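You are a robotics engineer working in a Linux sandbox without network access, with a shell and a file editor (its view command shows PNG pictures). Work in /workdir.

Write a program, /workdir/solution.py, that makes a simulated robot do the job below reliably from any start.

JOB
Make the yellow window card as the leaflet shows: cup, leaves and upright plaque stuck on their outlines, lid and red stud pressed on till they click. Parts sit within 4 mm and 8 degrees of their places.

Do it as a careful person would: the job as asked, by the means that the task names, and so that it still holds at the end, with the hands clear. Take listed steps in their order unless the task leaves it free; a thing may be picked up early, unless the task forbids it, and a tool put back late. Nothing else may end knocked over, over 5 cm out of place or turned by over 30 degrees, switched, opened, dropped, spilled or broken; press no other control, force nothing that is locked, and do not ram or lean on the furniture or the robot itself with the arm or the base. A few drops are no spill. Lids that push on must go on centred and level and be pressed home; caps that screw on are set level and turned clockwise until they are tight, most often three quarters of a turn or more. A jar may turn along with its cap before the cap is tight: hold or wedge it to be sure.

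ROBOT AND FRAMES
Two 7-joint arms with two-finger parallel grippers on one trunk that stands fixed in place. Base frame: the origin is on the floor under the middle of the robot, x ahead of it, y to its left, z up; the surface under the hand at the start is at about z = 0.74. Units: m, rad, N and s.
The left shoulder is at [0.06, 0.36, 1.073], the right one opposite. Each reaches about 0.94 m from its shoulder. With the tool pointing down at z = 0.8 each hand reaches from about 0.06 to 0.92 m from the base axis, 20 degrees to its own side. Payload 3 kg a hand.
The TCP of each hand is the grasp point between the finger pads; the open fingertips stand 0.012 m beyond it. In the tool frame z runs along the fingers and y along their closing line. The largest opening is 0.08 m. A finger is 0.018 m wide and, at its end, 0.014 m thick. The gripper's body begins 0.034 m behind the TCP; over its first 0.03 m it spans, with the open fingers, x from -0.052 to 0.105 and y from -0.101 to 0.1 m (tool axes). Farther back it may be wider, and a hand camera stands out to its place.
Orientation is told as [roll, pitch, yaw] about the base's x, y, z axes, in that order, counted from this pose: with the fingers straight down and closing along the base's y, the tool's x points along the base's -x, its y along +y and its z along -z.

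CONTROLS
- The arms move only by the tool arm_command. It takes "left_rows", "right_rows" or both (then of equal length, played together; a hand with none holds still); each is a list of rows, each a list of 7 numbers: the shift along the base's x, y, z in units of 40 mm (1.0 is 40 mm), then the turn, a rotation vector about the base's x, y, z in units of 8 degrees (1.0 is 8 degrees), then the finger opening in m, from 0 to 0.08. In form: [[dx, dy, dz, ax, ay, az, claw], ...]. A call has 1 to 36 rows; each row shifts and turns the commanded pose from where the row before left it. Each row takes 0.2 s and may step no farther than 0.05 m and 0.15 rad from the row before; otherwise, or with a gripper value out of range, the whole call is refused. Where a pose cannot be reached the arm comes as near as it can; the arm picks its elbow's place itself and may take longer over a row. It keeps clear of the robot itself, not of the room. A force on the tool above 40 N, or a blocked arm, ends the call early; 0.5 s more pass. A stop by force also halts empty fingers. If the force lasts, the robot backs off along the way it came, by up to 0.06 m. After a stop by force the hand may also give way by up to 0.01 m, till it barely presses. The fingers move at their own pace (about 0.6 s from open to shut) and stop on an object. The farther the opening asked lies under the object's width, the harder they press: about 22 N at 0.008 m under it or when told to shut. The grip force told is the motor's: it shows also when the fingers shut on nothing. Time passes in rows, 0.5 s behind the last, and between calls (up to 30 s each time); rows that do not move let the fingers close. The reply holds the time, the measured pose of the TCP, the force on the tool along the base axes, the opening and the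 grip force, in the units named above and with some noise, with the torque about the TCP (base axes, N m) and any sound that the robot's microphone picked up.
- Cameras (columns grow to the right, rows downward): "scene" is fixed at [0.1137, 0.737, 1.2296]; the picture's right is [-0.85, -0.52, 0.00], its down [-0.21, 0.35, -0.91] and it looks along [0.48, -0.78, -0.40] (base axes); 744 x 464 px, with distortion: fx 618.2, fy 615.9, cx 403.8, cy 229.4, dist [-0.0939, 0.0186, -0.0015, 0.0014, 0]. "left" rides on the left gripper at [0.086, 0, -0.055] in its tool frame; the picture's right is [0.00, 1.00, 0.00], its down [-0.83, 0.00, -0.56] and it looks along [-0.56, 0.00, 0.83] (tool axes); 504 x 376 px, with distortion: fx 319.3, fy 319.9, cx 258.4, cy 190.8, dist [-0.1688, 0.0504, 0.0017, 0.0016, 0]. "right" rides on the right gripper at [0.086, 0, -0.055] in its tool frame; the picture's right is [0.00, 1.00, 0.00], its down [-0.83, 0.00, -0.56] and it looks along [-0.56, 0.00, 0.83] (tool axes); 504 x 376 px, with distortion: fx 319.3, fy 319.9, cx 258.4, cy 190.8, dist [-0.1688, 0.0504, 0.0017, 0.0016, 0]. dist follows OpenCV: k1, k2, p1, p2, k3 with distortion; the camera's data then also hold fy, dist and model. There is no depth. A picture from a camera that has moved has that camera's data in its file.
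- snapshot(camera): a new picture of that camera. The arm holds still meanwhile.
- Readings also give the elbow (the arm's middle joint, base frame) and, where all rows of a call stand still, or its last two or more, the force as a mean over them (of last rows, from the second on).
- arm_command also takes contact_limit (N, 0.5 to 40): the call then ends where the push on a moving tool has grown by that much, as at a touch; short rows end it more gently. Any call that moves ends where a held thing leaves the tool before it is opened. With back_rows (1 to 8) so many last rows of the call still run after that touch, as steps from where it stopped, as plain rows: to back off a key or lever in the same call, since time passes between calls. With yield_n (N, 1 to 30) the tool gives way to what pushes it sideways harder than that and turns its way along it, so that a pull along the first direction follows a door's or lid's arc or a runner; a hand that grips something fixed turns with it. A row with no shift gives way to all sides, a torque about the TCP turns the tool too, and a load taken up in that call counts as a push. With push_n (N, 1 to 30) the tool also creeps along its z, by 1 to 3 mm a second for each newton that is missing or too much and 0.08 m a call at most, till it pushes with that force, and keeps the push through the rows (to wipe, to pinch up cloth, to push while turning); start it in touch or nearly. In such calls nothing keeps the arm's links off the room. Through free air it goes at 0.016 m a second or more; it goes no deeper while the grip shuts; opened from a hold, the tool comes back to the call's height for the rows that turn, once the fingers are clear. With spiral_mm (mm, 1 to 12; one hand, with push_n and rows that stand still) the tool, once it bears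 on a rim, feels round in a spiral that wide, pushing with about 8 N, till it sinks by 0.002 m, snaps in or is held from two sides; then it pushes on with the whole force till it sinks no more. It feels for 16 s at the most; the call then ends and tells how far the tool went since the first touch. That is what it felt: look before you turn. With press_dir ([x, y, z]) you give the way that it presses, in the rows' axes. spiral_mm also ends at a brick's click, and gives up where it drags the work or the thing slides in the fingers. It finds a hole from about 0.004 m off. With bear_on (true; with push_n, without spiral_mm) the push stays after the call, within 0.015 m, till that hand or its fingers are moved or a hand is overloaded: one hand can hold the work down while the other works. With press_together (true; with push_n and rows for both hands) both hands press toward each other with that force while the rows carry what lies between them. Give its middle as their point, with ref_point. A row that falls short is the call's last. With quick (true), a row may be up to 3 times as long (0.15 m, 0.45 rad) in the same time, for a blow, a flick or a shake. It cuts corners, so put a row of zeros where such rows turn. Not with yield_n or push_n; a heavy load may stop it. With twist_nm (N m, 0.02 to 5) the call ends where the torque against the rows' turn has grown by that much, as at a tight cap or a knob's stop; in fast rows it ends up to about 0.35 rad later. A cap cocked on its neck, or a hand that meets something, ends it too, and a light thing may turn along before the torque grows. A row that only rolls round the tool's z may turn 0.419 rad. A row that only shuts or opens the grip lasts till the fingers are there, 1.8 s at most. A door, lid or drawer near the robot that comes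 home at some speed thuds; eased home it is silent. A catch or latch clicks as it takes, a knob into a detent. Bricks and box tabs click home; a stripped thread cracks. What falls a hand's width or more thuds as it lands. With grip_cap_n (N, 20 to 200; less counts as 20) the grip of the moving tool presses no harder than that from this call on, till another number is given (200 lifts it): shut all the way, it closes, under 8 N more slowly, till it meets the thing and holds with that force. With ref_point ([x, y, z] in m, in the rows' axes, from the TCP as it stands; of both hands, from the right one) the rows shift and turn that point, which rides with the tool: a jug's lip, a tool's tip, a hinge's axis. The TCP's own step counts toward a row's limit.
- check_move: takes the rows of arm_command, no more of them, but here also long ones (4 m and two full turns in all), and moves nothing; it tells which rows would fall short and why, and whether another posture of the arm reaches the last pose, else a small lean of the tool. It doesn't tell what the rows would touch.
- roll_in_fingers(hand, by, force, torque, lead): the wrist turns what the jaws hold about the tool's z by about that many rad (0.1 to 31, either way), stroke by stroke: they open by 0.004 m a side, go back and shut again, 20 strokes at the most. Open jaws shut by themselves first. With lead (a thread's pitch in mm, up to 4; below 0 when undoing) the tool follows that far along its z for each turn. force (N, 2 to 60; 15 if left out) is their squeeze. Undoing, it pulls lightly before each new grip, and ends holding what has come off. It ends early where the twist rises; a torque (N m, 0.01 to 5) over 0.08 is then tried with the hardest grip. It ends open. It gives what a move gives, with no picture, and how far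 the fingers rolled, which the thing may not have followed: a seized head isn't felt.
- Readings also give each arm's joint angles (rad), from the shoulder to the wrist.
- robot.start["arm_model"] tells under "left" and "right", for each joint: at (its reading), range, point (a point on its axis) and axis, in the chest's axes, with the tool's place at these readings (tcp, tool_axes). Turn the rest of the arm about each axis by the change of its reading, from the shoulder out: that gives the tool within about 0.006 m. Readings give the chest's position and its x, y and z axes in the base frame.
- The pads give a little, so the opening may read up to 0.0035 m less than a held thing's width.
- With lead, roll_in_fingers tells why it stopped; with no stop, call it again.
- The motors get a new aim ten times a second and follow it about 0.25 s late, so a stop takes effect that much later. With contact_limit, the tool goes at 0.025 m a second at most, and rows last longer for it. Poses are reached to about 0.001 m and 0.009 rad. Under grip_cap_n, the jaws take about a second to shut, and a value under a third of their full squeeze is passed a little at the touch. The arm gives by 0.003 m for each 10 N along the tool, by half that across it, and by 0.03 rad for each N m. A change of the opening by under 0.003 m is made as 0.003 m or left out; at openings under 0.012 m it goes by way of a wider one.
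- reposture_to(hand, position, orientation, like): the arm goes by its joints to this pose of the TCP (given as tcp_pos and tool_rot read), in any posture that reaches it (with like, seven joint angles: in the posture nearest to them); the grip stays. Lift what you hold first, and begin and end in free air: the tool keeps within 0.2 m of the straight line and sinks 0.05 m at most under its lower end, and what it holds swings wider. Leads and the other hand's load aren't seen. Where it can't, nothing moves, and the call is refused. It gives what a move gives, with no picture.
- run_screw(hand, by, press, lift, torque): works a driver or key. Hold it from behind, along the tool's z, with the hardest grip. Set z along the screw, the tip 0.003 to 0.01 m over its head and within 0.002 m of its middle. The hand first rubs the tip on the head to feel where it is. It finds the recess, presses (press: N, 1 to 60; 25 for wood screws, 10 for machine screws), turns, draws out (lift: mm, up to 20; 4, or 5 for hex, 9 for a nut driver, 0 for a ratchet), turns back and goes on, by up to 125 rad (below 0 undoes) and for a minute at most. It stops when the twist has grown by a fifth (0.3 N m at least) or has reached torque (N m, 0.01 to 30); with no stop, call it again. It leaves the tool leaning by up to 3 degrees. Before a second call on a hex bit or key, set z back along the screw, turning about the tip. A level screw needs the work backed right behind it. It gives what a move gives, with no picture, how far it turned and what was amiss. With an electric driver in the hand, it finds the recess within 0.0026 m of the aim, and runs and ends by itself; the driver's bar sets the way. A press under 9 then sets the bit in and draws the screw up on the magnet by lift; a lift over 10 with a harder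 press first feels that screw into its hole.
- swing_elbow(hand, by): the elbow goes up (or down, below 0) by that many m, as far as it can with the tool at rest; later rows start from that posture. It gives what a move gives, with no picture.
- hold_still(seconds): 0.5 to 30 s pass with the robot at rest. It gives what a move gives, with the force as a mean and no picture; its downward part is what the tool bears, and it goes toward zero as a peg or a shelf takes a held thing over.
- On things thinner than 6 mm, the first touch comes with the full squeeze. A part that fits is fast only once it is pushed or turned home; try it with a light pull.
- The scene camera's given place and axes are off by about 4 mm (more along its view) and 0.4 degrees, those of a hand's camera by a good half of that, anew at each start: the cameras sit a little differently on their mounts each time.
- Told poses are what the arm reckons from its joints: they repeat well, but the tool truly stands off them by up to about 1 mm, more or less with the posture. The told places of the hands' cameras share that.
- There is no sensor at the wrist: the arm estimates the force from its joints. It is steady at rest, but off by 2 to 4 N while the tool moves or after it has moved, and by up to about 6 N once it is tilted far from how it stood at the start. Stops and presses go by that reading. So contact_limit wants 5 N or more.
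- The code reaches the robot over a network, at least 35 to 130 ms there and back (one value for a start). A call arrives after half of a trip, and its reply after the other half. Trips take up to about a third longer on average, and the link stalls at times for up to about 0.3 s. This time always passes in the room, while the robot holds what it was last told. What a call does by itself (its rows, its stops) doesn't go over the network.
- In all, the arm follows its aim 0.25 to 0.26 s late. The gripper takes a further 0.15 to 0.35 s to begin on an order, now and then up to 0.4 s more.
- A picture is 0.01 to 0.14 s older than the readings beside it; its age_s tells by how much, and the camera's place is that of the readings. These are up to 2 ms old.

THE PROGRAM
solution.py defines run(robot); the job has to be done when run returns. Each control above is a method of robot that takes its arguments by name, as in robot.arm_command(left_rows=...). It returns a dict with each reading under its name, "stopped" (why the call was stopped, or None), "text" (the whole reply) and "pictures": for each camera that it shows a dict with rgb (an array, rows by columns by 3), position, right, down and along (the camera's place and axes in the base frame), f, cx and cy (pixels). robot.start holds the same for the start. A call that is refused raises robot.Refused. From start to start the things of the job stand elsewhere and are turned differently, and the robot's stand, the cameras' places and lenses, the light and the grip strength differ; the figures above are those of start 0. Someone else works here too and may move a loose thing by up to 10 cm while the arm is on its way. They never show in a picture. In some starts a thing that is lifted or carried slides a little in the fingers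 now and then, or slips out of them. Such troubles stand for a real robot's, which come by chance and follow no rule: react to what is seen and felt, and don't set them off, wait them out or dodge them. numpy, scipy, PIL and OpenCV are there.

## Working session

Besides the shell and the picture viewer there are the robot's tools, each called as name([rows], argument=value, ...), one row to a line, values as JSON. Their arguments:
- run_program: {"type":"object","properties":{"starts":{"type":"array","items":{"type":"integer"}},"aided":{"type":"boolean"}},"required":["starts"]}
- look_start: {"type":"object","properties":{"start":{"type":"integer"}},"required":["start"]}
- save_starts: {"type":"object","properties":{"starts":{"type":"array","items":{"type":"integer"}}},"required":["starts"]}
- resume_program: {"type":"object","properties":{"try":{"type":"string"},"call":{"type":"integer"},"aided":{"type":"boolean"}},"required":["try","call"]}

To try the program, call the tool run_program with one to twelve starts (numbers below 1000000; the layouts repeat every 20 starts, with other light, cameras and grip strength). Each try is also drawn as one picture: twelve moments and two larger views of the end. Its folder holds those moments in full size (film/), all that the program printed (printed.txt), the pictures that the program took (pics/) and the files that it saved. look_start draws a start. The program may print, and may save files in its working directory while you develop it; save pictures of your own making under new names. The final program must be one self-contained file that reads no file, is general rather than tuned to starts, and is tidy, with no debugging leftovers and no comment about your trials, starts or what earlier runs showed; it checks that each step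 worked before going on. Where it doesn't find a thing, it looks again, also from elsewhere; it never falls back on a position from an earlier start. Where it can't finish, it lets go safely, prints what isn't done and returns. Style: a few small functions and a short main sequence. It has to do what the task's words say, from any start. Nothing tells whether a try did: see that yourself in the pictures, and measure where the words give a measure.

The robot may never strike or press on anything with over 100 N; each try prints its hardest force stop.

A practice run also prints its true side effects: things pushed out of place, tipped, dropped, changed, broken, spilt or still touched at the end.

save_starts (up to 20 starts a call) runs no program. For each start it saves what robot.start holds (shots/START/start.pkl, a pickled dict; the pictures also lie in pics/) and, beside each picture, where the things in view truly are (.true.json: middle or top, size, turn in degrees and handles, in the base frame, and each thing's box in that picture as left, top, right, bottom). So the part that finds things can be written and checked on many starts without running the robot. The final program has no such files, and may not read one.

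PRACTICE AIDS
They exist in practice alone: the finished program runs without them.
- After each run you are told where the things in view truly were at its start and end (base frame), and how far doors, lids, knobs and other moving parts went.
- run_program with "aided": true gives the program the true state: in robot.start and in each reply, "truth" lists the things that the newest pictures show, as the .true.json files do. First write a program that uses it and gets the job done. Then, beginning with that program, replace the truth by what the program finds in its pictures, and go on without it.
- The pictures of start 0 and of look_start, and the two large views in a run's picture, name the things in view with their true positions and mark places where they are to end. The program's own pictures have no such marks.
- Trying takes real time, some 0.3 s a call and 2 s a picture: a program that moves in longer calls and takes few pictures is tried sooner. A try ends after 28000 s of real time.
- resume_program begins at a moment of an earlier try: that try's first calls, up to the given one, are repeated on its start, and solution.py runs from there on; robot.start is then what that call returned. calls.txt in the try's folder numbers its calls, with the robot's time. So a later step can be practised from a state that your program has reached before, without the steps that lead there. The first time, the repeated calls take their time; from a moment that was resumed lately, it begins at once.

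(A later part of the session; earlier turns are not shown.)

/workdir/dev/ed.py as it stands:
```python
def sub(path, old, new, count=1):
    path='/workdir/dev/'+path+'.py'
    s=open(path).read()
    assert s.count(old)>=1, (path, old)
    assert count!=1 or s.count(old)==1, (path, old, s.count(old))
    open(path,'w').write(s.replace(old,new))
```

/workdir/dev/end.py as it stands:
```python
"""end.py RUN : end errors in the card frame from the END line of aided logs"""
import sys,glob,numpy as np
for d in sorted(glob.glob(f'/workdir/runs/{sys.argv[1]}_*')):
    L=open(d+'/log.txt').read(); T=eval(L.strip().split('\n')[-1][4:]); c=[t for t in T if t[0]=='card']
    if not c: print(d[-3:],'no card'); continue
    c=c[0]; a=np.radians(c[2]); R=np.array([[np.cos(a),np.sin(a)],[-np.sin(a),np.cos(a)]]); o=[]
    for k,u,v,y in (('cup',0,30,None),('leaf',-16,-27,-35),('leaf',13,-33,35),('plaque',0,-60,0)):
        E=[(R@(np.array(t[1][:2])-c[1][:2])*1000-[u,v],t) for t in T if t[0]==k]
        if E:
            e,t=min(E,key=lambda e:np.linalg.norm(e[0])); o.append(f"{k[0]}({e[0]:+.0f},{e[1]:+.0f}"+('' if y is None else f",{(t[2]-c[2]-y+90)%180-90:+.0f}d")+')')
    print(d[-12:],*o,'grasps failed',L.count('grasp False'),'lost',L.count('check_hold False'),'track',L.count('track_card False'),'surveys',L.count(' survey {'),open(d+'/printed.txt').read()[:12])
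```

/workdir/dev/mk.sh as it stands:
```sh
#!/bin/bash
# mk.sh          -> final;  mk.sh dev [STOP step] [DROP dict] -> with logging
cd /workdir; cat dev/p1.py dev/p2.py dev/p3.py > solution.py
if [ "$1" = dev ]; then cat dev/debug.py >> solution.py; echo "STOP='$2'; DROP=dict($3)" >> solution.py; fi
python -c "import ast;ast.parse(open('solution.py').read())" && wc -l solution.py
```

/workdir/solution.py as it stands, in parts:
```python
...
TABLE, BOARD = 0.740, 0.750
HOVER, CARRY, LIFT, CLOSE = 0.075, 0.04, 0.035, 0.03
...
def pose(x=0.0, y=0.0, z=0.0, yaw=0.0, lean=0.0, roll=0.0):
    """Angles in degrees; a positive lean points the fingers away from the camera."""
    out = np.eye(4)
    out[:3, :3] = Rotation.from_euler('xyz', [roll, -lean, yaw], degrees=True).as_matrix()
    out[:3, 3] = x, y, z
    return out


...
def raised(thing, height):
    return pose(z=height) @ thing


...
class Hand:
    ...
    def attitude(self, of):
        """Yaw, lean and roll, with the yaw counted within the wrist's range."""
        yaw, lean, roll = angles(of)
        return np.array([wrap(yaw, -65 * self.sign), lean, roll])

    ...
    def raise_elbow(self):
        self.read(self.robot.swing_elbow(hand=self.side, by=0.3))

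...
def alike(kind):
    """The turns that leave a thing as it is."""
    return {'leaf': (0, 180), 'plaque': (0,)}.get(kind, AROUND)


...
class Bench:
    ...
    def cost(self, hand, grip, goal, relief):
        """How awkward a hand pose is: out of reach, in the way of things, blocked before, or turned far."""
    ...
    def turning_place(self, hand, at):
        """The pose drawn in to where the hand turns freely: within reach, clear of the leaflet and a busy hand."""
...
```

```bash
cd /workdir && grep -lE "grasp True \w+ bead .* -30\. " runs/*/log.txt | while read f; do echo $f; grep -A4 -E "grasp True \w+ bead .* -30\. " $f | grep -E "grasp|STOPTEXT|check_hold" | cut -c1-170 | head -3; done 2>/dev/null | tail -40
```

```text
runs/038_start215/log.txt
67 grasp True left bead [870.9 25.6 740.0][0.0 -0.0 0.0] grip [160. -30.   0.] 
69 check_hold True bead [0.38, 0.5, 0.57] [7.7 -0.4 -17.4][-0.0 29.9 0.0] Terr[1.4 0.1 0.3] yaw133.0 tilt180
runs/039_start235/log.txt
89 grasp True left bead [872.0 26.2 740.0][0.0 -0.0 0.0] grip [160. -30.   0.] 
runs/041_start255/log.txt
102 grasp True left bead [870.3 23.8 739.9][0.0 -0.0 0.0] grip [160. -30.   0.] 
runs/053_start335/log.txt
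67 grasp True left bead [871.0 25.8 739.9][0.0 -0.0 0.0] grip [160. -30.   0.] 
runs/054_start335/log.txt
105 grasp True left bead [871.1 25.9 739.9][0.0 -0.0 0.0] grip [160. -30.   0.] 
runs/063_start355/log.txt
68 grasp True left bead [870.7 25.6 739.9][0.0 -0.0 0.0] grip [160. -30.   0.] 
runs/068_start375/log.txt
95 grasp True left bead [871.1 26.8 739.9][0.0 -0.0 0.0] grip [160. -30.   0.] 
98 check_hold True bead [0.33, 0.38, 0.47] [7.5 0.1 -17.7][0.0 30.1 0.0] Terr[0.3 0.7 -0.2] yaw152.0 tilt180
runs/085_start275/log.txt
76 grasp True left bead [871.3 26.3 739.9][0.0 -0.0 0.0] grip [160. -30.   0.] 
79 check_hold True bead [0.45, 0.6, 0.65] [8.3 -0.6 -17.0][0.0 30.0 0.0] Terr[0.7 0.2 0.4] yaw162.0 tilt179
runs/087_start295/log.txt
97 grasp True left bead [870.3 25.3 740.0][0.0 -0.0 0.0] grip [160. -30.   0.] 
100 check_hold True bead [0.53, 0.57, 0.65] [7.7 0.3 -17.2][0.0 29.8 -0.0] Terr[0.3 -0.0 0.2] yaw152.0 tilt180
runs/102_start135/log.txt
76 grasp True left bead [871.3 26.2 739.9][0.0 -0.0 0.0] grip [160. -30.   0.] 
79 check_hold True bead [0.45, 0.47, 0.6] [8.1 -0.4 -17.0][-0.0 29.7 0.0] Terr[0.2 0.5 0.0] yaw162.0 tilt179
```

```bash
cd /workdir && for r in 053_start335 054_start335 063_start355 041_start255; do echo == $r; grep -A16 -E "grasp True \w+ bead .* -30\. " runs/$r/log.txt | grep -E "grasp|STOPTEXT|check_hold|DROP|MISSED" | cut -c1-230 | head -4; done
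```

```text
== 053_start335
67 grasp True left bead [871.0 25.8 739.9][0.0 -0.0 0.0] grip [160. -30.   0.] 
== 054_start335
105 grasp True left bead [871.1 25.9 739.9][0.0 -0.0 0.0] grip [160. -30.   0.] 
109 MISSED [697.7 110.3 824.3][18.1 -29.6 -0.1] at [710.8 84.6 816.6][-53.9 -29.8 -0.1] strain 0.0 [0.482, 1.351, -0.04, 0.497, -0.192, 1.759, -0.466] t: 170.5 left_tcp_pos: [0.7108, 0.0846, 0.8166] left_tool_rot: [-0.002, 0.52, -
== 063_start355
68 grasp True left bead [870.7 25.6 739.9][0.0 -0.0 0.0] grip [160. -30.   0.] 
73 DROP bead 0.16 [842.8 37.9 786.3][-165.8 -0.0 -0.0] ([0.843, 0.038, 0.754], -31.0, 'tilt', 180)
75 check_hold False None [0.85, 0.47, 0.97] [8.0 0.0 -17.2][0.0 30.0 -0.0] 
83   snap l pick/grasp
== 041_start255
102 grasp True left bead [870.3 23.8 739.9][0.0 -0.0 0.0] grip [160. -30.   0.] 
```

```bash
cd /workdir && python - <<'EOF'
import sys; sys.path.insert(0,'dev')
from ed import sub
sub('p2','''        path = [raised(p, max(BOARD + CARRY + 0.015 - p[2, 3], 0)) for p in (hand.pose, goal)]
        if np.abs(hand.attitude(goal) - hand.attitude(hand.pose)).max() > 20:
            path[1:1] = [self.turning_place(hand, p) for p in path]
        for _ in range(3):
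            if not hand.move''','''        for _ in range(3):
            path = [raised(p, max(BOARD + CARRY + 0.015 - p[2, 3], 0)) for p in (hand.pose, goal)]
            if hand.turn_to(goal).max() > 20:
                path[1:1] = [self.turning_place(hand, p) for p in path]
            if not hand.move''')
sub('p2','''                hand.raise_elbow()
            path = []
''','''                hand.raise_elbow()
''')
sub('p2','''    def strain(self, goal):''','''    def turn_to(self, goal):
        return np.abs(self.attitude(goal) - self.attitude(self.pose))

    def strain(self, goal):''')
sub('p2','''turning = [0.01 * np.abs(hand.attitude(thing @ g.pose) - hand.attitude(hand.pose)).sum() for g in grips]''',
'''turning = [0.01 * hand.turn_to(thing @ grip.pose).sum() for grip in grips]''')
sub('p2','''        relief, grip = self.relief(place), np.linalg.inv(hand.held)
        return min((pose(yaw=yaw) for yaw in turns or alike(hand.kind)),
                   key=lambda turn: self.cost(hand, hand.grip, place @ turn @ grip, relief))
''','''        def cost(turn):
            goal = place @ turn @ np.linalg.inv(hand.held)
            return self.cost(hand, hand.grip, goal, relief) + 0.01 * hand.turn_to(goal).sum()

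        relief = self.relief(place)
        return min((pose(yaw=yaw) for yaw in turns or alike(hand.kind)), key=cost)
''')
EOF
tail -n +1377 solution.py > /tmp/state415.py; cat /tmp/state415.py | cut -c1-80; dev/mk.sh dev from:beads; cat /tmp/state415.py >> solution.py
```

```text
STATE= {'mount': {'left': [[0.999997670539821, 0.0021131051337396696, -0.0004795

def more(b):
    b.find_card(b.left); add_beads(b,b.inspect(b.left,'bead',raised(b.cup,CUP_FL
STEPS['beads']=more

1381 solution.py
```

resume_program(try="106_start415", call=102, aided=true)

```text
start 415: the program ran to its end; ended at 719 s after 333 calls; force stops 0; side effects: none; picture: runs/111_start415/film.png
truly, at the start (base frame, m): yellow window card middle [0.713, 0.079, 0.754], turned 38.0 degrees; shaker cup middle [0.756, 0.252, 0.76], turned -105.0 degrees; gold shaker bead middle [0.845, 0.223, 0.754], turned 159.0 degrees; gold shaker bead middle [0.726, 0.371, 0.754], turned 9.0 degrees; gold shaker bead middle [0.871, 0.025, 0.744], turned -65.0 degrees; stick-on leaf middle [0.78, -0.185, 0.761], turned -90.0 degrees; stick-on leaf middle [0.78, -0.255, 0.761], turned -90.0 degrees; stick-on plaque middle [0.7, -0.22, 0.761], turned -90.0 degrees; shaker lid middle [0.585, 0.16, 0.755], turned 180.0 degrees; red press stud middle [0.603, -0.243, 0.755], turned -40.0 degrees; yellow window card cover middle [0.641, 0.011, 0.76], turned to 11.0 degrees (shut 180.0, open 0.0); pink project board middle [0.69, 0.015, 0.749], turned -90.0 degrees
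truly, at the end (base frame, m): yellow window card middle [0.623, -0.036, 0.754], turned -89.0 degrees; shaker cup middle [0.653, -0.036, 0.759], turned 125.0 degrees; gold shaker bead middle [0.655, -0.03, 0.759], turned 7.0 degrees; gold shaker bead middle [0.645, -0.046, 0.759], turned -141.0 degrees; gold shaker bead middle [0.663, -0.044, 0.759], turned -104.0 degrees; stick-on leaf middle [0.59, -0.05, 0.756], turned 126.0 degrees; stick-on leaf middle [0.597, -0.018, 0.756], turned -124.0 degrees; stick-on plaque middle [0.561, -0.036, 0.756], turned -89.0 degrees; shaker lid middle [0.653, -0.037, 0.766], turned 50.0 degrees; red press stud middle [0.603, -0.074, 0.758], turned 51.0 degrees
truly, parts that move: yellow window card cover turns from 180 (shut) to 0 (open) degrees: 11 at the start, 10.9 to 180.1 on the way, 179.7 at the end
The card is made.
```

```bash
cd /workdir && grep -vE "  snap|repost|track_card True" runs/111_start415/log.txt | cut -c1-230 | sed -n 3,48p
```

```text
23 find_card [713.5 78.4 751.2][38.7 0.0 -0.2] Terr[-0.5 -0.6 1.2] yaw39.0 tilt0
25 inspect bead 0.72 [-10.0 0.0 0.0][0.0 -0.0 0.0]Terr[1.2 0.8 1.2] yaw158.0 tilt0 [4.0 -8.0 0.0][0.0 -0.0 0.0]Terr[-0.9 0.3 1.3] yaw7.0 tilt0
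36     r {'contact_limit': 8} z 0.7586 w 0.0323 F [-1.1, 0.3, -1.6]  
37     r {'grip_cap_n': 200} z 0.7586 w 0.0142 F [-1.1, 0.4, -1.6]  
38 grasp True right bead [879.5 -33.3 739.9][0.0 -0.0 -0.0] grip [-160.  -38.    0.] 
40 travel off [-2.6  1.6 -0.5] at [694.8 106.7 824.2][-71.1 -37.8 0.3]
41 check_hold True bead [0.57, 0.5, 0.65] [8.6 -0.3 -17.2][0.0 37.9 -0.0] Terr[-0.3 -1.2 0.4] yaw24.0 tilt180
43 check_hold True bead [0.5, 0.47, 0.68] [8.4 -0.3 -17.1][0.0 37.9 -0.1] Terr[0.1 -1.3 -0.2] yaw24.0 tilt180
45     r {'contact_limit': 6} z 0.7822 w 0.0142 F [-0.2, 0.9, 1.2] stopped in row 11 (right hand): the force on the tool change 
48     r {'grip_cap_n': 200} z 0.7835 w 0.0172 F [-1.0, -0.1, -1.2]  
49     r {'grip_cap_n': 200} z 0.7835 w 0.0261 F [-1.0, 0.0, -1.2]  
52 inspect bead 0.75 [-10.0 0.0 0.0][0.0 -0.0 0.0]Terr[1.1 0.4 0.1] yaw158.0 tilt0 [4.0 -10.0 0.0][0.0 -0.0 0.0]Terr[0.3 -1.7 0.3] yaw7.0 tilt0 [6.0 10.0 0.0][0.0 -0.0 0.0]Terr[-0.7 -0.8 0.2] yaw24.0 tilt180
52 === step lid
62     l {'contact_limit': 8} z 0.764 w 0.0716 F [0.4, -0.5, 0.2]  
63     l {'grip_cap_n': 200} z 0.7641 w 0.0551 F [0.5, 0.0, 0.1]  
64 grasp True left lid [585.1 159.8 749.9][0.0 0.1 0.1] grip [ 0. -0.  0.] 
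66 check_hold True lid [0.8, 0.68, 0.12] [-0.9 0.3 -13.8][-0.0 -0.1 0.1] Terr[-0.2 -0.3 0.9] yaw179.0 tilt1
68 check_hold True lid [0.95, 0.9, 0.07] [-0.4 0.2 -13.4][-0.0 0.5 0.4] Terr[0.4 0.1 1.2] yaw179.0 tilt1
70     l {'contact_limit': 6} z 0.7759 w 0.0551 F [-0.1, 0.0, 1.1] stopped in row 8 (left hand): the force on the tool changed  
72     l {'grip_cap_n': 200} z 0.7766 w 0.0591 F [-0.2, 0.2, -0.1]  
73     l {'grip_cap_n': 200} z 0.7765 w 0.067 F [-0.3, 0.3, 0.1]  
76 inspect lid 1.0 [0.8 -0.2 -0.1][0.0 -0.2 0.1]Terr[0.1 0.1 0.5] yaw179.0 tilt0
80     l {'push_n': 25} z 0.7826 w 0.0 F [-5.7, 4.2, 24.2]  
83 inspect lid 1.0 [0.9 -0.3 -0.1][0.0 -0.2 0.1]Terr[0.5 0.2 0.6] yaw178.0 tilt0
86     l {'contact_limit': 6} z 0.7832 w 0.0 F [-0.3, 0.7, 1.2] stopped in row 10 (left hand): the force on the tool changed 
87     l {'push_n': 10} z 0.7828 w 0.0 F [-0.8, 0.6, 9.2]  
90 inspect lid 1.0 [0.9 -0.3 -0.2][0.0 -0.2 0.1]Terr[0.4 -0.2 0.6] yaw178.0 tilt0
90 === step fold
94     l {'contact_limit': 8} z 0.7782 w 0.0716 F [-1.0, 2.5, -0.8]  
95     l {'grip_cap_n': 200} z 0.7782 w 0.0545 F [-1.3, 2.5, -1.0]  
97 card_stays False Terr[-0.6 0.2 -33.6] yaw39.0 tilt0
100     l {'contact_limit': 6} z 0.7781 w 0.0545 F [-0.6, -0.6, 0.0] stopped in row 8 (left hand): the force on the tool changed  
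102     l {'grip_cap_n': 200} z 0.7782 w 0.0584 F [-0.8, -0.7, -1.1]  
103     l {'grip_cap_n': 200} z 0.7782 w 0.0663 F [-1.0, -0.6, -1.3]  
106 inspect lid 0.7 [1.0 -0.3 -0.0][0.0 -0.2 0.1]Terr[-0.3 -0.2 0.4] yaw50.0 tilt0
109     l {'contact_limit': 6} z 0.785 w 0.0 F [-0.2, -1.5, 0.9] stopped in row 10 (left hand): the force on the tool changed 
110     l {'push_n': 10} z 0.7846 w 0.0 F [-2.4, -1.2, 9.5]  
113 inspect lid 1.0 [1.2 -0.1 0.0][0.0 -0.2 0.1]Terr[-0.0 -0.4 0.6] yaw50.0 tilt0
115 find_card [619.6 -31.0 751.3][-89.8 -0.2 0.2] Terr[-0.4 0.0 1.3] yaw-90.0 tilt0
117     l {'contact_limit': 6} z 0.7705 w 0.0 F [-0.9, 0.4, -0.2]  
120     r {'contact_limit': 5} z 0.7682 w 0.0799 F [0.0, 0.6, 1.6] stopped in row 12 (right hand): the force on the tool change 
121     r {'push_n': 15, 'bear_on': True} z 0.7663 w 0.0792 F [-5.0, 0.1, 16.5]  
129 is_shut True
129 === step stud
135     r {'contact_limit': 8} z 0.7654 w 0.0323 F [-0.7, 1.1, 0.0]  
136     r {'grip_cap_n': 200} z 0.7658 w 0.0158 F [-0.2, 1.2, 0.0]  
```

```bash
cd /workdir; dev/mk.sh dev
```

```text
1381 solution.py
```

run_program(starts=[157,158,159,161,162,163,165,167,170,171,172,174], aided=true)

```text
start 157: the program ran to its end; ended at 540 s after 356 calls; force stops 0; side effects: none; picture: runs/112_start157/film.png
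truly, at the start (base frame, m): yellow window card middle [0.493, 0.051, 0.754], turned 114.0 degrees; shaker cup middle [0.732, 0.421, 0.758], turned -67.0 degrees; gold shaker bead middle [0.589, 0.402, 0.754], turned 174.0 degrees; gold shaker bead middle [0.549, 0.192, 0.754], turned -114.0 degrees; gold shaker bead middle [0.471, 0.205, 0.754], turned -34.0 degrees; stick-on leaf middle [0.68, -0.135, 0.761], turned -90.0 degrees; stick-on leaf middle [0.68, -0.205, 0.761], turned -90.0 degrees; stick-on plaque middle [0.6, -0.17, 0.761], turned -90.0 degrees; shaker lid middle [0.699, 0.056, 0.755], turned -111.0 degrees; red press stud middle [0.49, -0.22, 0.755], turned 93.0 degrees; yellow window card cover middle [0.542, -0.036, 0.76], turned to 11.0 degrees (shut 180.0, open 0.0); pink project board middle [0.59, 0.065, 0.749], turned -90.0 degrees
truly, at the end (base frame, m): yellow window card middle [0.624, -0.033, 0.754], turned -91.0 degrees; shaker cup middle [0.654, -0.034, 0.759], turned 92.0 degrees; gold shaker bead middle [0.665, -0.039, 0.759], turned -27.0 degrees; gold shaker bead middle [0.646, -0.039, 0.759], turned 45.0 degrees; gold shaker bead middle [0.655, -0.022, 0.759], turned 125.0 degrees; stick-on leaf middle [0.591, -0.045, 0.756], turned 124.0 degrees; stick-on leaf middle [0.599, -0.015, 0.756], turned -126.0 degrees; stick-on plaque middle [0.563, -0.032, 0.756], turned -91.0 degrees; shaker lid middle [0.654, -0.033, 0.766], turned 48.0 degrees; red press stud middle [0.603, -0.07, 0.758], turned -177.0 degrees
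truly, parts that move: yellow window card cover turns from 180 (shut) to 0 (open) degrees: 11 at the start, 10.9 to 180.1 on the way, 179.7 at the end
The card is made.

start 158: the program ran to its end; ended at 498 s after 326 calls; force stops 0; side effects: none; picture: runs/112_start158/film.png
truly, at the start (base frame, m): yellow window card middle [0.651, 0.028, 0.754], turned 178.0 degrees; shaker cup middle [0.506, 0.077, 0.758], turned -155.0 degrees; gold shaker bead middle [0.517, 0.24, 0.754], turned -57.0 degrees; gold shaker bead middle [0.621, 0.456, 0.754], turned -148.0 degrees; gold shaker bead middle [0.516, -0.019, 0.754], turned -51.0 degrees; stick-on leaf middle [0.73, -0.135, 0.761], turned -90.0 degrees; stick-on leaf middle [0.73, -0.205, 0.761], turned -90.0 degrees; stick-on plaque middle [0.65, -0.17, 0.761], turned -90.0 degrees; shaker lid middle [0.779, 0.237, 0.755], turned -174.0 degrees; red press stud middle [0.592, -0.094, 0.755], turned -26.0 degrees; pink project board middle [0.64, 0.065, 0.749], turned -90.0 degrees; yellow window card cover middle [0.75, 0.033, 0.76], turned to 11.0 degrees (shut 180.0, open 0.0)
truly, at the end (base frame, m): yellow window card middle [0.625, -0.032, 0.754], turned -88.0 degrees; shaker cup middle [0.655, -0.031, 0.759], turned -64.0 degrees; gold shaker bead middle [0.665, -0.037, 0.759], turned 34.0 degrees; gold shaker bead middle [0.645, -0.038, 0.759], turned -58.0 degrees; gold shaker bead middle [0.654, -0.019, 0.759], turned 40.0 degrees; stick-on leaf middle [0.594, -0.047, 0.756], turned 127.0 degrees; stick-on leaf middle [0.598, -0.016, 0.756], turned -122.0 degrees; stick-on plaque middle [0.563, -0.033, 0.756], turned -88.0 degrees; shaker lid middle [0.655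, -0.031, 0.765], turned -81.0 degrees; red press stud middle [0.606, -0.07, 0.758], turned 71.0 degrees
truly, parts that move: yellow window card cover turns from 180 (shut) to 0 (open) degrees: 11 at the start, 11 to 180.1 on the way, 179.7 at the end
The card is made.

start 159: the program ran to its end; ended at 431 s after 293 calls; force stops 0; side effects: none; picture: runs/112_start159/film.png
truly, at the start (base frame, m): yellow window card middle [0.709, 0.054, 0.754], turned -72.0 degrees; shaker cup middle [0.654, 0.369, 0.758], turned 76.0 degrees; gold shaker bead middle [0.839, 0.092, 0.754], turned -62.0 degrees; gold shaker bead middle [0.552, 0.022, 0.754], turned 147.0 degrees; gold shaker bead middle [0.534, 0.133, 0.754], turned -95.0 degrees; stick-on leaf middle [0.78, -0.135, 0.761], turned -90.0 degrees; stick-on leaf middle [0.78, -0.205, 0.761], turned -90.0 degrees; stick-on plaque middle [0.7, -0.17, 0.761], turned -90.0 degrees; shaker lid middle [0.797, 0.42, 0.755], turned 36.0 degrees; red press stud middle [0.591, -0.19, 0.755], turned -8.0 degrees; yellow window card cover middle [0.671, 0.146, 0.76], turned to 11.0 degrees (shut 180.0, open 0.0); pink project board middle [0.69, 0.065, 0.749], turned -90.0 degrees
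truly, at the end (base frame, m): yellow window card middle [0.627, -0.028, 0.754], turned -90.0 degrees; shaker cup middle [0.658, -0.029, 0.759], turned 55.0 degrees; gold shaker bead middle [0.65, -0.036, 0.759], turned -62.0 degrees; gold shaker bead middle [0.669, -0.032, 0.759], turned 119.0 degrees; gold shaker bead middle [0.656, -0.017, 0.759], turned -116.0 degrees; stick-on leaf middle [0.595, -0.041, 0.756], turned 126.0 degrees; stick-on leaf middle [0.6, -0.012, 0.756], turned -125.0 degrees; stick-on plaque middle [0.566, -0.028, 0.756], turned -89.0 degrees; shaker lid middle [0.658, -0.029, 0.765], turned 16.0 degrees; red press stud middle [0.607, -0.066, 0.758], turned 82.0 degrees
truly, parts that move: yellow window card cover turns from 180 (shut) to 0 (open) degrees: 11 at the start, 11 to 180.1 on the way, 179.7 at the end
The card is made.

start 161: the program ran to its end; ended at 512 s after 326 calls; force stops 0; side effects: none; picture: runs/112_start161/film.png
truly, at the start (base frame, m): yellow window card middle [0.586, -0.028, 0.754], turned 21.0 degrees; shaker cup middle [0.475, 0.121, 0.758], turned 178.0 degrees; gold shaker bead middle [0.57, 0.112, 0.754], turned -95.0 degrees; gold shaker bead middle [0.747, -0.053, 0.754], turned 136.0 degrees; gold shaker bead middle [0.698, 0.089, 0.754], turned -53.0 degrees; stick-on leaf middle [0.68, -0.235, 0.761], turned -90.0 degrees; stick-on leaf middle [0.68, -0.305, 0.761], turned -90.0 degrees; stick-on plaque middle [0.6, -0.27, 0.761], turned -90.0 degrees; shaker lid middle [0.755, 0.253, 0.753], turned -171.0 degrees; red press stud middle [0.745, -0.275, 0.755], turned -51.0 degrees; yellow window card cover middle [0.496, -0.071, 0.76], turned to 11.0 degrees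 (shut 180.0, open 0.0); pink project board middle [0.59, -0.035, 0.749], turned -90.0 degrees
truly, at the end (base frame, m): yellow window card middle [0.627, -0.033, 0.754], turned -91.0 degrees; shaker cup middle [0.657, -0.033, 0.76], turned 67.0 degrees; gold shaker bead middle [0.658, -0.022, 0.759], turned 153.0 degrees; gold shaker bead middle [0.668, -0.038, 0.759], turned 9.0 degrees; gold shaker bead middle [0.648, -0.036, 0.759], turned -165.0 degrees; stick-on leaf middle [0.595, -0.045, 0.756], turned 123.0 degrees; stick-on leaf middle [0.601, -0.017, 0.756], turned -126.0 degrees; stick-on plaque middle [0.566, -0.033, 0.756], turned -91.0 degrees; shaker lid middle [0.657, -0.033, 0.765], turned 79.0 degrees; red press stud middle [0.607, -0.07, 0.758], turned 40.0 degrees
truly, parts that move: yellow window card cover turns from 180 (shut) to 0 (open) degrees: 11 at the start, 11 to 180.1 on the way, 179.7 at the end
The card is made.

start 162: the program ran to its end; ended at 512 s after 320 calls; force stops 0; side effects: none; picture: runs/112_start162/film.png
truly, at the start (base frame, m): yellow window card middle [0.683, 0.053, 0.754], turned 125.0 degrees; shaker cup middle [0.696, 0.394, 0.758], turned -10.0 degrees; gold shaker bead middle [0.862, 0.366, 0.754], turned 59.0 degrees; gold shaker bead middle [0.767, 0.312, 0.754], turned -109.0 degrees; gold shaker bead middle [0.755, 0.19, 0.754], turned -44.0 degrees; stick-on leaf middle [0.83, -0.135, 0.761], turned -90.0 degrees; stick-on leaf middle [0.83, -0.205, 0.761], turned -90.0 degrees; stick-on plaque middle [0.75, -0.17, 0.761], turned -90.0 degrees; shaker lid middle [0.593, 0.242, 0.755], turned -97.0 degrees; red press stud middle [0.675, -0.213, 0.755],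 turned -146.0 degrees; yellow window card cover middle [0.747, -0.023, 0.76], turned to 11.0 degrees (shut 180.0, open 0.0); pink project board middle [0.74, 0.065, 0.749], turned -90.0 degrees
truly, at the end (base frame, m): yellow window card middle [0.676, -0.027, 0.754], turned -89.0 degrees; shaker cup middle [0.706, -0.026, 0.76], turned 130.0 degrees; gold shaker bead middle [0.695, -0.023, 0.759], turned 116.0 degrees; gold shaker bead middle [0.713, -0.035, 0.759], turned 42.0 degrees; gold shaker bead middle [0.71, -0.016, 0.759], turned 108.0 degrees; stick-on leaf middle [0.644, -0.041, 0.756], turned -54.0 degrees; stick-on leaf middle [0.649, -0.011, 0.756], turned -124.0 degrees; stick-on plaque middle [0.614, -0.028, 0.756], turned -89.0 degrees; shaker lid middle [0.706, -0.026, 0.766], turned 53.0 degrees; red press stud middle [0.656, -0.064, 0.758], turned -56.0 degrees
truly, parts that move: yellow window card cover turns from 180 (shut) to 0 (open) degrees: 11 at the start, 11 to 180.1 on the way, 179.7 at the end
The card is made.

start 163: the program ran to its end; ended at 487 s after 322 calls; force stops 0; side effects: none; picture: runs/112_start163/film.png
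truly, at the start (base frame, m): yellow window card middle [0.591, 0.058, 0.754], turned -8.0 degrees; shaker cup middle [0.537, 0.296, 0.758], turned -99.0 degrees; gold shaker bead middle [0.518, 0.381, 0.754], turned 140.0 degrees; gold shaker bead middle [0.561, 0.421, 0.754], turned -76.0 degrees; gold shaker bead middle [0.763, 0.331, 0.744], turned -125.0 degrees; stick-on leaf middle [0.68, -0.135, 0.761], turned -90.0 degrees; stick-on leaf middle [0.68, -0.205, 0.761], turned -90.0 degrees; stick-on plaque middle [0.6, -0.17, 0.761], turned -90.0 degrees; shaker lid middle [0.7, 0.364, 0.755], turned 28.0 degrees; red press stud middle [0.722, -0.001, 0.755], turned 100.0 degrees; pink project board middle [0.59, 0.065, 0.749], turned -90.0 degrees; yellow window card cover middle [0.491, 0.063, 0.76], turned to 11.0 degrees (shut 180.0, open 0.0); window card leaflet middle [0.928, -0.017, 0.873], turned -108.0 degrees
truly, at the end (base frame, m): yellow window card middle [0.623, -0.033, 0.754], turned -89.0 degrees; shaker cup middle [0.653, -0.032, 0.76], turned -178.0 degrees; gold shaker bead middle [0.663, -0.038, 0.759], turned 60.0 degrees; gold shaker bead middle [0.653, -0.019, 0.759], turned -156.0 degrees; gold shaker bead middle [0.644, -0.036, 0.759], turned 156.0 degrees; stick-on leaf middle [0.59, -0.045, 0.756], turned 126.0 degrees; stick-on leaf middle [0.596, -0.017, 0.756], turned -124.0 degrees; stick-on plaque middle [0.561, -0.033, 0.756], turned -90.0 degrees; shaker lid middle [0.653, -0.032, 0.765], turned -54.0 degrees; red press stud middle [0.603, -0.07, 0.758], turned -167.0 degrees
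truly, parts that move: yellow window card cover turns from 180 (shut) to 0 (open) degrees: 11 at the start, 11 to 180.1 on the way, 179.7 at the end
The card is made.

start 165: the program ran to its end; ended at 493 s after 318 calls; force stops 0; side effects: none; picture: runs/112_start165/film.png
truly, at the start (base frame, m): yellow window card middle [0.713, 0.065, 0.754], turned -107.0 degrees; shaker cup middle [0.559, 0.142, 0.758], turned 95.0 degrees; gold shaker bead middle [0.676, 0.322, 0.754], turned -46.0 degrees; gold shaker bead middle [0.604, 0.231, 0.754], turned -7.0 degrees; gold shaker bead middle [0.727, 0.431, 0.754], turned 29.0 degrees; stick-on leaf middle [0.78, -0.135, 0.761], turned -90.0 degrees; stick-on leaf middle [0.78, -0.205, 0.761], turned -90.0 degrees; stick-on plaque middle [0.7, -0.17, 0.761], turned -90.0 degrees; shaker lid middle [0.755, 0.281, 0.757], turned -90.0 degrees; red press stud middle [0.785, -0.287, 0.755], turned 100.0 degrees; yellow window card cover middle [0.734, 0.163, 0.76], turned to 11.0 degrees (shut 180.0, open 0.0); pink project board middle [0.69, 0.065, 0.749], turned -90.0 degrees
truly, at the end (base frame, m): yellow window card middle [0.627, -0.031, 0.754], turned -90.0 degrees; shaker cup middle [0.657, -0.032, 0.76], turned 114.0 degrees; gold shaker bead middle [0.646, -0.036, 0.759], turned -29.0 degrees; gold shaker bead middle [0.657, -0.024, 0.759], turned 10.0 degrees; gold shaker bead middle [0.667, -0.04, 0.759], turned 55.0 degrees; stick-on leaf middle [0.594, -0.044, 0.756], turned 125.0 degrees; stick-on leaf middle [0.601, -0.014, 0.756], turned -125.0 degrees; stick-on plaque middle [0.566, -0.031, 0.756], turned -90.0 degrees; shaker lid middle [0.658, -0.032,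 0.767], turned -70.0 degrees; red press stud middle [0.607, -0.068, 0.758], turned -165.0 degrees
truly, parts that move: yellow window card cover turns from 180 (shut) to 0 (open) degrees: 11 at the start, 10.9 to 180.1 on the way, 179.7 at the end
The card is made.

start 167: the program ran to its end; ended at 877 s after 596 calls; force stops 1, the hardest at 40 N; side effects: none; picture: runs/112_start167/film.png
truly, at the start (base frame, m): yellow window card middle [0.546, 0.185, 0.755], turned -171.0 degrees; shaker cup middle [0.495, 0.318, 0.758], turned 45.0 degrees; gold shaker bead middle [0.419, 0.092, 0.754], turned -84.0 degrees; gold shaker bead middle [0.539, 0.442, 0.754], turned 131.0 degrees; gold shaker bead middle [0.671, 0.315, 0.754], turned 45.0 degrees; stick-on leaf middle [0.63, -0.135, 0.761], turned -90.0 degrees; stick-on leaf middle [0.63, -0.205, 0.761], turned -90.0 degrees; stick-on plaque middle [0.55, -0.17, 0.761], turned -90.0 degrees; shaker lid middle [0.64, 0.411, 0.755], turned 122.0 degrees; red press stud middle [0.713, -0.256, 0.745], turned -75.0 degrees; yellow window card cover middle [0.642, 0.209, 0.762], turned to 11.0 degrees (shut 180.0, open 0.0); pink project board middle [0.54, 0.065, 0.749], turned -90.0 degrees; window card leaflet middle [0.875, -0.013, 0.873], turned -94.0 degrees
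truly, at the end (base frame, m): yellow window card middle [0.584, -0.037, 0.754], turned -89.0 degrees; shaker cup middle [0.613, -0.036, 0.759], turned 125.0 degrees; gold shaker bead middle [0.625, -0.031, 0.759], turned 9.0 degrees; gold shaker bead middle [0.611, -0.023, 0.759], turned -158.0 degrees; gold shaker bead middle [0.6, -0.035, 0.759], turned 72.0 degrees; stick-on leaf middle [0.711, -0.136, 0.742], turned -91.0 degrees; stick-on leaf middle [0.557, -0.021, 0.756], turned -124.0 degrees; stick-on plaque middle [0.55, -0.17, 0.761], turned -90.0 degrees; shaker lid middle [0.613, -0.036, 0.766], turned -157.0 degrees; red press stud middle [0.565, -0.074, 0.758], turned 17.0 degrees; pink project board middle [0.54, 0.065, 0.749], turned -90.0 degrees; yellow window card cover middle [0.575, -0.037, 0.753], turned to 179.7 degrees (shut 180.0, open 0.0)
truly, parts that move: yellow window card cover turns from 180 (shut) to 0 (open) degrees: 11 at the start, 11 to 180.1 on the way, 179.7 at the end
Not done: second leaf, plaque (the leaf cannot be picked up).

start 170: the program ran to its end; ended at 505 s after 328 calls; force stops 0; side effects: none; picture: runs/112_start170/film.png
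truly, at the start (base frame, m): yellow window card middle [0.698, -0.067, 0.754], turned -116.0 degrees; shaker cup middle [0.54, 0.175, 0.758], turned -106.0 degrees; gold shaker bead middle [0.6, 0.06, 0.754], turned -36.0 degrees; gold shaker bead middle [0.682, 0.265, 0.754], turned -131.0 degrees; gold shaker bead middle [0.737, 0.162, 0.754], turned 37.0 degrees; stick-on leaf middle [0.78, -0.185, 0.761], turned -90.0 degrees; stick-on leaf middle [0.78, -0.255, 0.761], turned -90.0 degrees; stick-on plaque middle [0.7, -0.22, 0.761], turned -90.0 degrees; shaker lid middle [0.821, 0.219, 0.755], turned 81.0 degrees; red press stud middle [0.843, -0.124, 0.755], turned -78.0 degrees; pink project board middle [0.69, 0.015, 0.749], turned -90.0 degrees; yellow window card cover middle [0.734, 0.025, 0.76], turned to 11.0 degrees (shut 180.0, open 0.0)
truly, at the end (base frame, m): yellow window card middle [0.628, -0.035, 0.754], turned -90.0 degrees; shaker cup middle [0.657, -0.034, 0.76], turned -105.0 degrees; gold shaker bead middle [0.656, -0.024, 0.759], turned -5.0 degrees; gold shaker bead middle [0.667, -0.035, 0.759], turned -131.0 degrees; gold shaker bead middle [0.647, -0.04, 0.759], turned 67.0 degrees; stick-on leaf middle [0.601, -0.017, 0.756], turned -125.0 degrees; stick-on leaf middle [0.596, -0.047, 0.756], turned 124.0 degrees; stick-on plaque middle [0.566, -0.034, 0.756], turned -90.0 degrees; shaker lid middle [0.657, -0.034, 0.765], turned 101.0 degrees; red press stud middle [0.608, -0.072, 0.758], turned 2.0 degrees
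truly, parts that move: yellow window card cover turns from 180 (shut) to 0 (open) degrees: 11 at the start, 11 to 180.1 on the way, 179.7 at the end
The card is made.

start 171: the program ran to its end; ended at 534 s after 334 calls; force stops 0; side effects: none; picture: runs/112_start171/film.png
truly, at the start (base frame, m): yellow window card middle [0.577, -0.082, 0.754], turned -158.0 degrees; shaker cup middle [0.692, 0.106, 0.758], turned -53.0 degrees; gold shaker bead middle [0.805, 0.28, 0.754], turned -160.0 degrees; gold shaker bead middle [0.584, 0.23, 0.754], turned 148.0 degrees; gold shaker bead middle [0.538, 0.048, 0.754], turned -154.0 degrees; stick-on leaf middle [0.78, -0.235, 0.761], turned -90.0 degrees; stick-on leaf middle [0.78, -0.305, 0.761], turned -90.0 degrees; stick-on plaque middle [0.7, -0.27, 0.761], turned -90.0 degrees; shaker lid middle [0.603, 0.317, 0.755], turned 24.0 degrees; red press stud middle [0.582, 0.065, 0.755], turned 153.0 degrees; yellow window card cover middle [0.665, -0.037, 0.76], turned to 11.0 degrees (shut 180.0, open 0.0); pink project board middle [0.69, -0.035, 0.749], turned -90.0 degrees
truly, at the end (base frame, m): yellow window card middle [0.626, -0.035, 0.754], turned -91.0 degrees; shaker cup middle [0.657, -0.035, 0.759], turned 16.0 degrees; gold shaker bead middle [0.661, -0.024, 0.759], turned -89.0 degrees; gold shaker bead middle [0.645, -0.036, 0.759], turned -142.0 degrees; gold shaker bead middle [0.664, -0.044, 0.759], turned -85.0 degrees; stick-on leaf middle [0.592, -0.047, 0.756], turned 124.0 degrees; stick-on leaf middle [0.599, -0.018, 0.756], turned -126.0 degrees; stick-on plaque middle [0.565, -0.033, 0.756], turned -91.0 degrees; shaker lid middle [0.657,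 -0.035, 0.766], turned 93.0 degrees; red press stud middle [0.606, -0.072, 0.758], turned -117.0 degrees
truly, parts that move: yellow window card cover turns from 180 (shut) to 0 (open) degrees: 11 at the start, 10.9 to 180.1 on the way, 179.7 at the end
The card is made.

start 172: the program ran to its end; ended at 485 s after 318 calls; force stops 0; side effects: none; picture: runs/112_start172/film.png
truly, at the start (base frame, m): yellow window card middle [0.67, -0.135, 0.754], turned -90.0 degrees; shaker cup middle [0.616, 0.076, 0.758], turned -79.0 degrees; gold shaker bead middle [0.684, 0.087, 0.756], turned -132.0 degrees; gold shaker bead middle [0.533, 0.176, 0.754], turned -29.0 degrees; gold shaker bead middle [0.768, -0.094, 0.754], turned 36.0 degrees; stick-on leaf middle [0.73, -0.285, 0.761], turned -90.0 degrees; stick-on leaf middle [0.73, -0.355, 0.761], turned -90.0 degrees; stick-on plaque middle [0.65, -0.32, 0.761], turned -90.0 degrees; shaker lid middle [0.771, 0.075, 0.755], turned -43.0 degrees; red press stud middle [0.568, -0.082, 0.755], turned -99.0 degrees; yellow window card cover middle [0.661, -0.036, 0.76], turned to 11.0 degrees (shut 180.0, open 0.0); pink project board middle [0.64, -0.085, 0.749], turned -90.0 degrees
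truly, at the end (base frame, m): yellow window card middle [0.624, -0.04, 0.754], turned -90.0 degrees; shaker cup middle [0.655, -0.039, 0.76], turned -79.0 degrees; gold shaker bead middle [0.651, -0.028, 0.759], turned -132.0 degrees; gold shaker bead middle [0.663, -0.039, 0.759], turned -37.0 degrees; gold shaker bead middle [0.647, -0.046, 0.759], turned 36.0 degrees; stick-on leaf middle [0.591, -0.051, 0.756], turned 125.0 degrees; stick-on leaf middle [0.598, -0.023, 0.756], turned -125.0 degrees; stick-on plaque middle [0.562, -0.039, 0.756], turned -90.0 degrees; shaker lid middle [0.655, -0.039, 0.766], turned -44.0 degrees; red press stud middle [0.604, -0.077, 0.758], turned -9.0 degrees
truly, parts that move: yellow window card cover turns from 180 (shut) to 0 (open) degrees: 11 at the start, 11 to 180.1 on the way, 179.7 at the end
The card is made.

start 174: the program ran to its end; ended at 470 s after 301 calls; force stops 0; side effects: none; picture: runs/112_start174/film.png
truly, at the start (base frame, m): yellow window card middle [0.663, -0.042, 0.754], turned -21.0 degrees; shaker cup middle [0.677, 0.384, 0.758], turned 174.0 degrees; gold shaker bead middle [0.66, 0.256, 0.754], turned 8.0 degrees; gold shaker bead middle [0.532, 0.364, 0.754], turned -153.0 degrees; gold shaker bead middle [0.515, 0.275, 0.754], turned -112.0 degrees; stick-on leaf middle [0.68, -0.185, 0.761], turned -90.0 degrees; stick-on leaf middle [0.68, -0.255, 0.761], turned -90.0 degrees; stick-on plaque middle [0.6, -0.22, 0.761], turned -90.0 degrees; shaker lid middle [0.723, 0.278, 0.755], turned -88.0 degrees; red press stud middle [0.709, -0.19, 0.755], turned 101.0 degrees; yellow window card cover middle [0.567, -0.014, 0.76], turned to 11.0 degrees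 (shut 180.0, open 0.0); pink project board middle [0.59, 0.015, 0.749], turned -90.0 degrees; window card leaflet middle [0.922, -0.097, 0.873], turned -86.0 degrees
truly, at the end (base frame, m): yellow window card middle [0.623, -0.034, 0.754], turned -90.0 degrees; shaker cup middle [0.653, -0.034, 0.76], turned 104.0 degrees; gold shaker bead middle [0.652, -0.023, 0.759], turned -62.0 degrees; gold shaker bead middle [0.662, -0.042, 0.759], turned 138.0 degrees; gold shaker bead middle [0.643, -0.039, 0.759], turned 179.0 degrees; stick-on leaf middle [0.591, -0.046, 0.756], turned 125.0 degrees; stick-on leaf middle [0.597, -0.017, 0.756], turned -125.0 degrees; stick-on plaque middle [0.561, -0.034, 0.756], turned -89.0 degrees; shaker lid middle [0.653, -0.035, 0.766], turned -158.0 degrees; red press stud middle [0.604, -0.071, 0.758], turned -166.0 degrees
truly, parts that move: yellow window card cover turns from 180 (shut) to 0 (open) degrees: 11 at the start, 11 to 180.1 on the way, 179.7 at the end
The card is made.
```

```bash
cd /workdir && dev/mk.sh >/dev/null; python dev/end.py 112 | cut -c1-150; awk '/=== step second leaf/{f=1} f' runs/112_start167/log.txt | grep -vE "^[0-9]+   snap|repost|grip_cap" | cut -c1-190 | head -60
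```

```text
112_start157 c(+0,+0) l(-2,+2,+0d) l(-0,+0,+0d) p(+0,-1,+0d) grasps failed 2 lost 1 track 0 surveys 1 The card is 
112_start158 c(+0,+0) l(-1,+1,+1d) l(+1,+1,+0d) p(-1,-2,+0d) grasps failed 0 lost 0 track 0 surveys 1 The card is 
112_start159 c(+1,+1) l(+0,-0,+0d) l(+0,+1,+1d) p(-0,-1,+1d) grasps failed 0 lost 0 track 0 surveys 1 The card is 
112_start161 c(-1,-0) l(+0,+1,+0d) l(-0,+1,-1d) p(+1,-1,+0d) grasps failed 0 lost 0 track 0 surveys 1 The card is 
112_start162 c(-0,+0) l(-0,+0,+0d) l(+0,+1,+0d) p(-0,-2,+0d) grasps failed 0 lost 0 track 0 surveys 1 The card is 
112_start163 c(-0,+0) l(-0,+0,+0d) l(-2,-0,+0d) p(-1,-2,-1d) grasps failed 1 lost 0 track 0 surveys 1 The card is 
112_start165 c(+1,+0) l(-1,+1,+0d) l(-0,-0,+0d) p(-0,-1,+0d) grasps failed 0 lost 0 track 0 surveys 1 The card is 
112_start167 c(-0,-1) l(-0,+0,+0d) l(-29,+6,-70d) p(+132,+24,-1d) grasps failed 13 lost 2 track 0 surveys 4 Not done: se
112_start170 c(-1,-1) l(-2,-0,+0d) l(-1,+1,-1d) p(-1,-2,+0d) grasps failed 0 lost 0 track 0 surveys 1 The card is 
112_start171 c(-1,+1) l(-1,-0,+0d) l(-0,-1,+0d) p(-1,-1,+0d) grasps failed 1 lost 0 track 1 surveys 1 The card is 
112_start172 c(-1,+1) l(-1,+1,+0d) l(-2,-0,+0d) p(-1,-2,+0d) grasps failed 0 lost 0 track 0 surveys 1 The card is 
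112_start174 c(+0,+0) l(-1,+1,+0d) l(-1,+1,+0d) p(-0,-2,+1d) grasps failed 0 lost 0 track 0 surveys 1 The card is 
274 === step second leaf
280     r {'contact_limit': 8} z 0.7708 w 0.0281 F [-1.0, -0.1, -1.1]  
282 grasp True right leaf [631.4 -135.9 759.3][89.7 0.0 0.0] grip [ 0. -0.  0.] 
283 STOPTEXT stopped in row 9 (right hand): the held thing left the tool; the commanded pose is now the measured one [0.6042, -0.1067, 0.8059] [0.312, 0.572, 0.12, 2.014, -0.113, 0.564, -0.2
283     r {} z 0.8059 w 0.0 F [-0.7, 1.0, -0.7] stopped in row 9 (right hand): the held thing left the tool; 
287 check_hold False None [1.0, 1.0, 1.0] [0.0 0.0 -12.0][0.0 -0.0 0.0] 
289 track_card True 0.65 [583.4 -33.8 751.9][-89.3 0.7 -0.3] Terr[0.4 1.3 1.9] yaw-89.0 tilt0
289 inspect leaf 0.0 
305 survey {'cup': 1, 'lid': 1, 'bead': 3, 'stud': 1, 'leaf': 2, 'plaque': 1} card [582.3 -35.6 751.0][-88.9 0.6 0.0]
311     r {'contact_limit': 8} z 0.7647 w 0.0359 F [-0.8, 0.2, -0.5]  
313 grasp True right leaf [611.4 -117.6 754.0][57.3 -0.0 -0.0] grip [-90.  -0.   0.] SPARE
316     r {'contact_limit': 6} z 0.7541 w 0.0244 F [-1.2, 0.5, 1.0]  
322 set_aside [710.0 -137.6 750.0][0.0 -0.0 0.0]
328     r {'contact_limit': 8} z 0.763 w 0.0364 F [-0.8, -0.1, -0.8]  
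333 grasp False right leaf [701.1 -137.5 755.3][93.7 -0.0 0.0] grip [-90.  -0.   0.] SPARE
339     r {'contact_limit': 8} z 0.7622 w 0.0359 F [-0.2, 1.7, -0.8]  
344 grasp False right leaf [701.8 -137.6 754.0][93.4 -0.0 0.0] grip [-90.  -0.   0.] SPARE
350     r {'contact_limit': 8} z 0.7632 w 0.0359 F [-1.9, 1.0, -1.9]  
355 grasp False right leaf [701.5 -137.5 754.3][94.0 -0.0 0.0] grip [-90.  -0.   0.] SPARE
361     r {'contact_limit': 8} z 0.7627 w 0.0359 F [-0.8, 0.8, -2.1]  
366 grasp False right leaf [701.3 -137.6 754.5][93.7 -0.0 0.0] grip [-90.  -0.   0.] SPARE
372     r {'contact_limit': 8} z 0.7617 w 0.0359 F [-0.4, 0.7, -0.6] stopped in row 6 (right hand): the force on the tool changed 
373 grasp False right leaf [704.8 -137.5 749.5][93.5 -0.0 0.0] grip [-90.  -0.   0.] SPARE
375 track_card True 0.48 [581.2 -38.0 751.9][-90.1 0.5 -0.2] Terr[-0.8 0.1 1.9] yaw-90.0 tilt0
377     r {'contact_limit': 8} z 0.7758 w 0.072 F [-0.3, 2.3, -2.1]  
380 card_stays False Terr[-0.8 0.1 -33.1] yaw-90.0 tilt0
385     r {'contact_limit': 6} z 0.7759 w 0.0551 F [0.7, 1.5, -1.2] stopped in row 9 (right hand): the force on the tool changed 
391 track_card True 0.48 [582.9 83.1 751.7][-89.0 0.5 -0.1] Terr[-0.1 0.1 1.7] yaw-89.0 tilt0
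391 inspect lid 1.0 [-0.1 -0.6 0.1][-0.0 -0.0 -0.0]Terr[0.4 -0.2 1.0] yaw-157.0 tilt0
394     r {'contact_limit': 6} z 0.7828 w 0.0 F [0.7, 0.2, -1.4] stopped in row 11 (right hand): the force on the tool change 
395     r {'push_n': 10} z 0.7827 w 0.0 F [0.1, -0.9, 9.7]  
398 track_card True 0.49 [583.9 84.4 751.9][-89.0 0.5 -0.2] Terr[-0.0 -0.6 1.9] yaw-89.0 tilt0
398 inspect lid 1.0 [-0.1 -0.6 0.0][-0.0 -0.0 -0.0]Terr[0.4 -0.9 1.1] yaw-157.0 tilt0
414 survey {'cup': 0, 'lid': 1, 'bead': 3, 'stud': 1, 'leaf': 3, 'plaque': 1} card [583.0 83.9 751.4][-88.8 0.4 0.1]
420     r {'contact_limit': 8} z 0.7533 w 0.0356 F [0.7, 0.7, -0.9]  
422 grasp True right leaf [710.5 -137.3 742.4][89.7 -0.0 0.0] grip [-90.  -0.   0.] SPARE
425     r {'contact_limit': 6} z 0.7543 w 0.0244 F [-0.5, 0.2, -1.8] stopped in row 13 (right hand): the force on the tool change 
431 set_aside [710.0 -137.3 750.0][0.0 -0.0 0.0]
437     r {'contact_limit': 8} z 0.7625 w 0.0364 F [0.8, 0.8, -1.7]  
442 grasp False right leaf [702.9 -138.3 753.8][86.4 0.0 0.0] grip [-90.  -0.   0.] SPARE
448     r {'contact_limit': 8} z 0.7616 w 0.0359 F [-0.4, -0.5, -2.6] stopped in row 6 (right hand): the force on the tool changed 
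449 grasp False right leaf [708.0 -137.3 746.4][89.9 0.0 0.0] grip [-90.  -0.   0.] SPARE
455     r {'contact_limit': 8} z 0.7532 w 0.0359 F [-0.2, 0.4, -2.4]  
457 grasp True right leaf [711.8 -137.3 741.3][91.9 0.0 0.0] grip [-90.  -0.   0.] SPARE
460     r {'contact_limit': 6} z 0.7531 w 0.0244 F [0.0, 1.4, -1.5]  
466 set_aside [710.0 -137.3 750.0][0.0 -0.0 0.0]
472     r {'contact_limit': 8} z 0.7618 w 0.0364 F [-0.8, 0.6, -1.8] stopped in row 5 (right hand): the force on the tool changed 
473 grasp False right leaf [703.8 -137.7 749.6][87.5 0.0 0.0] grip [-90.  -0.   0.] SPARE
479     r {'contact_limit': 8} z 0.7547 w 0.0364 F [2.3, 1.0, -1.2]  
481 grasp True right leaf [707.6 -137.1 744.1][89.8 -0.0 0.0] grip [-90.  -0.   0.] SPARE
484     r {'contact_limit': 6} z 0.7545 w 0.0244 F [-1.6, 0.5, -0.2]  
490 set_aside [710.0 -137.1 750.0][0.0 -0.0 0.0]
496     r {'contact_limit': 8} z 0.7617 w 0.0367 F [-1.2, -0.4, 2.8]  
497 STOPTEXT stopped in row 1 (right hand): the force on the tool passed its limit at 40 N (the readings are from after the stop); the commanded pose is now the measured one [0.6993, -0.1372
501 grasp False right leaf [701.8 -137.8 753.2][95.6 0.0 0.0] grip [-90.  -0.   0.] SPARE
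507     r {'contact_limit': 8} z 0.7617 w 0.0359 F [-0.6, 0.3, -0.9] stopped in row 6 (right hand): the force on the tool changed 
508 grasp False right leaf [705.2 -137.3 748.0][93.0 0.0 0.0] grip [-90.  -0.   0.] SPARE
514 track_card True 0.48 [583.1 84.2 752.3][-88.8 0.4 -0.3] Terr[-0.9 -0.8 2.3] yaw-89.0 tilt0
516     l {'contact_limit': 8} z 0.7763 w 0.072 F [-0.7, -0.7, 2.7]  
519 card_stays False Terr[-0.9 0.2 -32.7] yaw-89.0 tilt0
```

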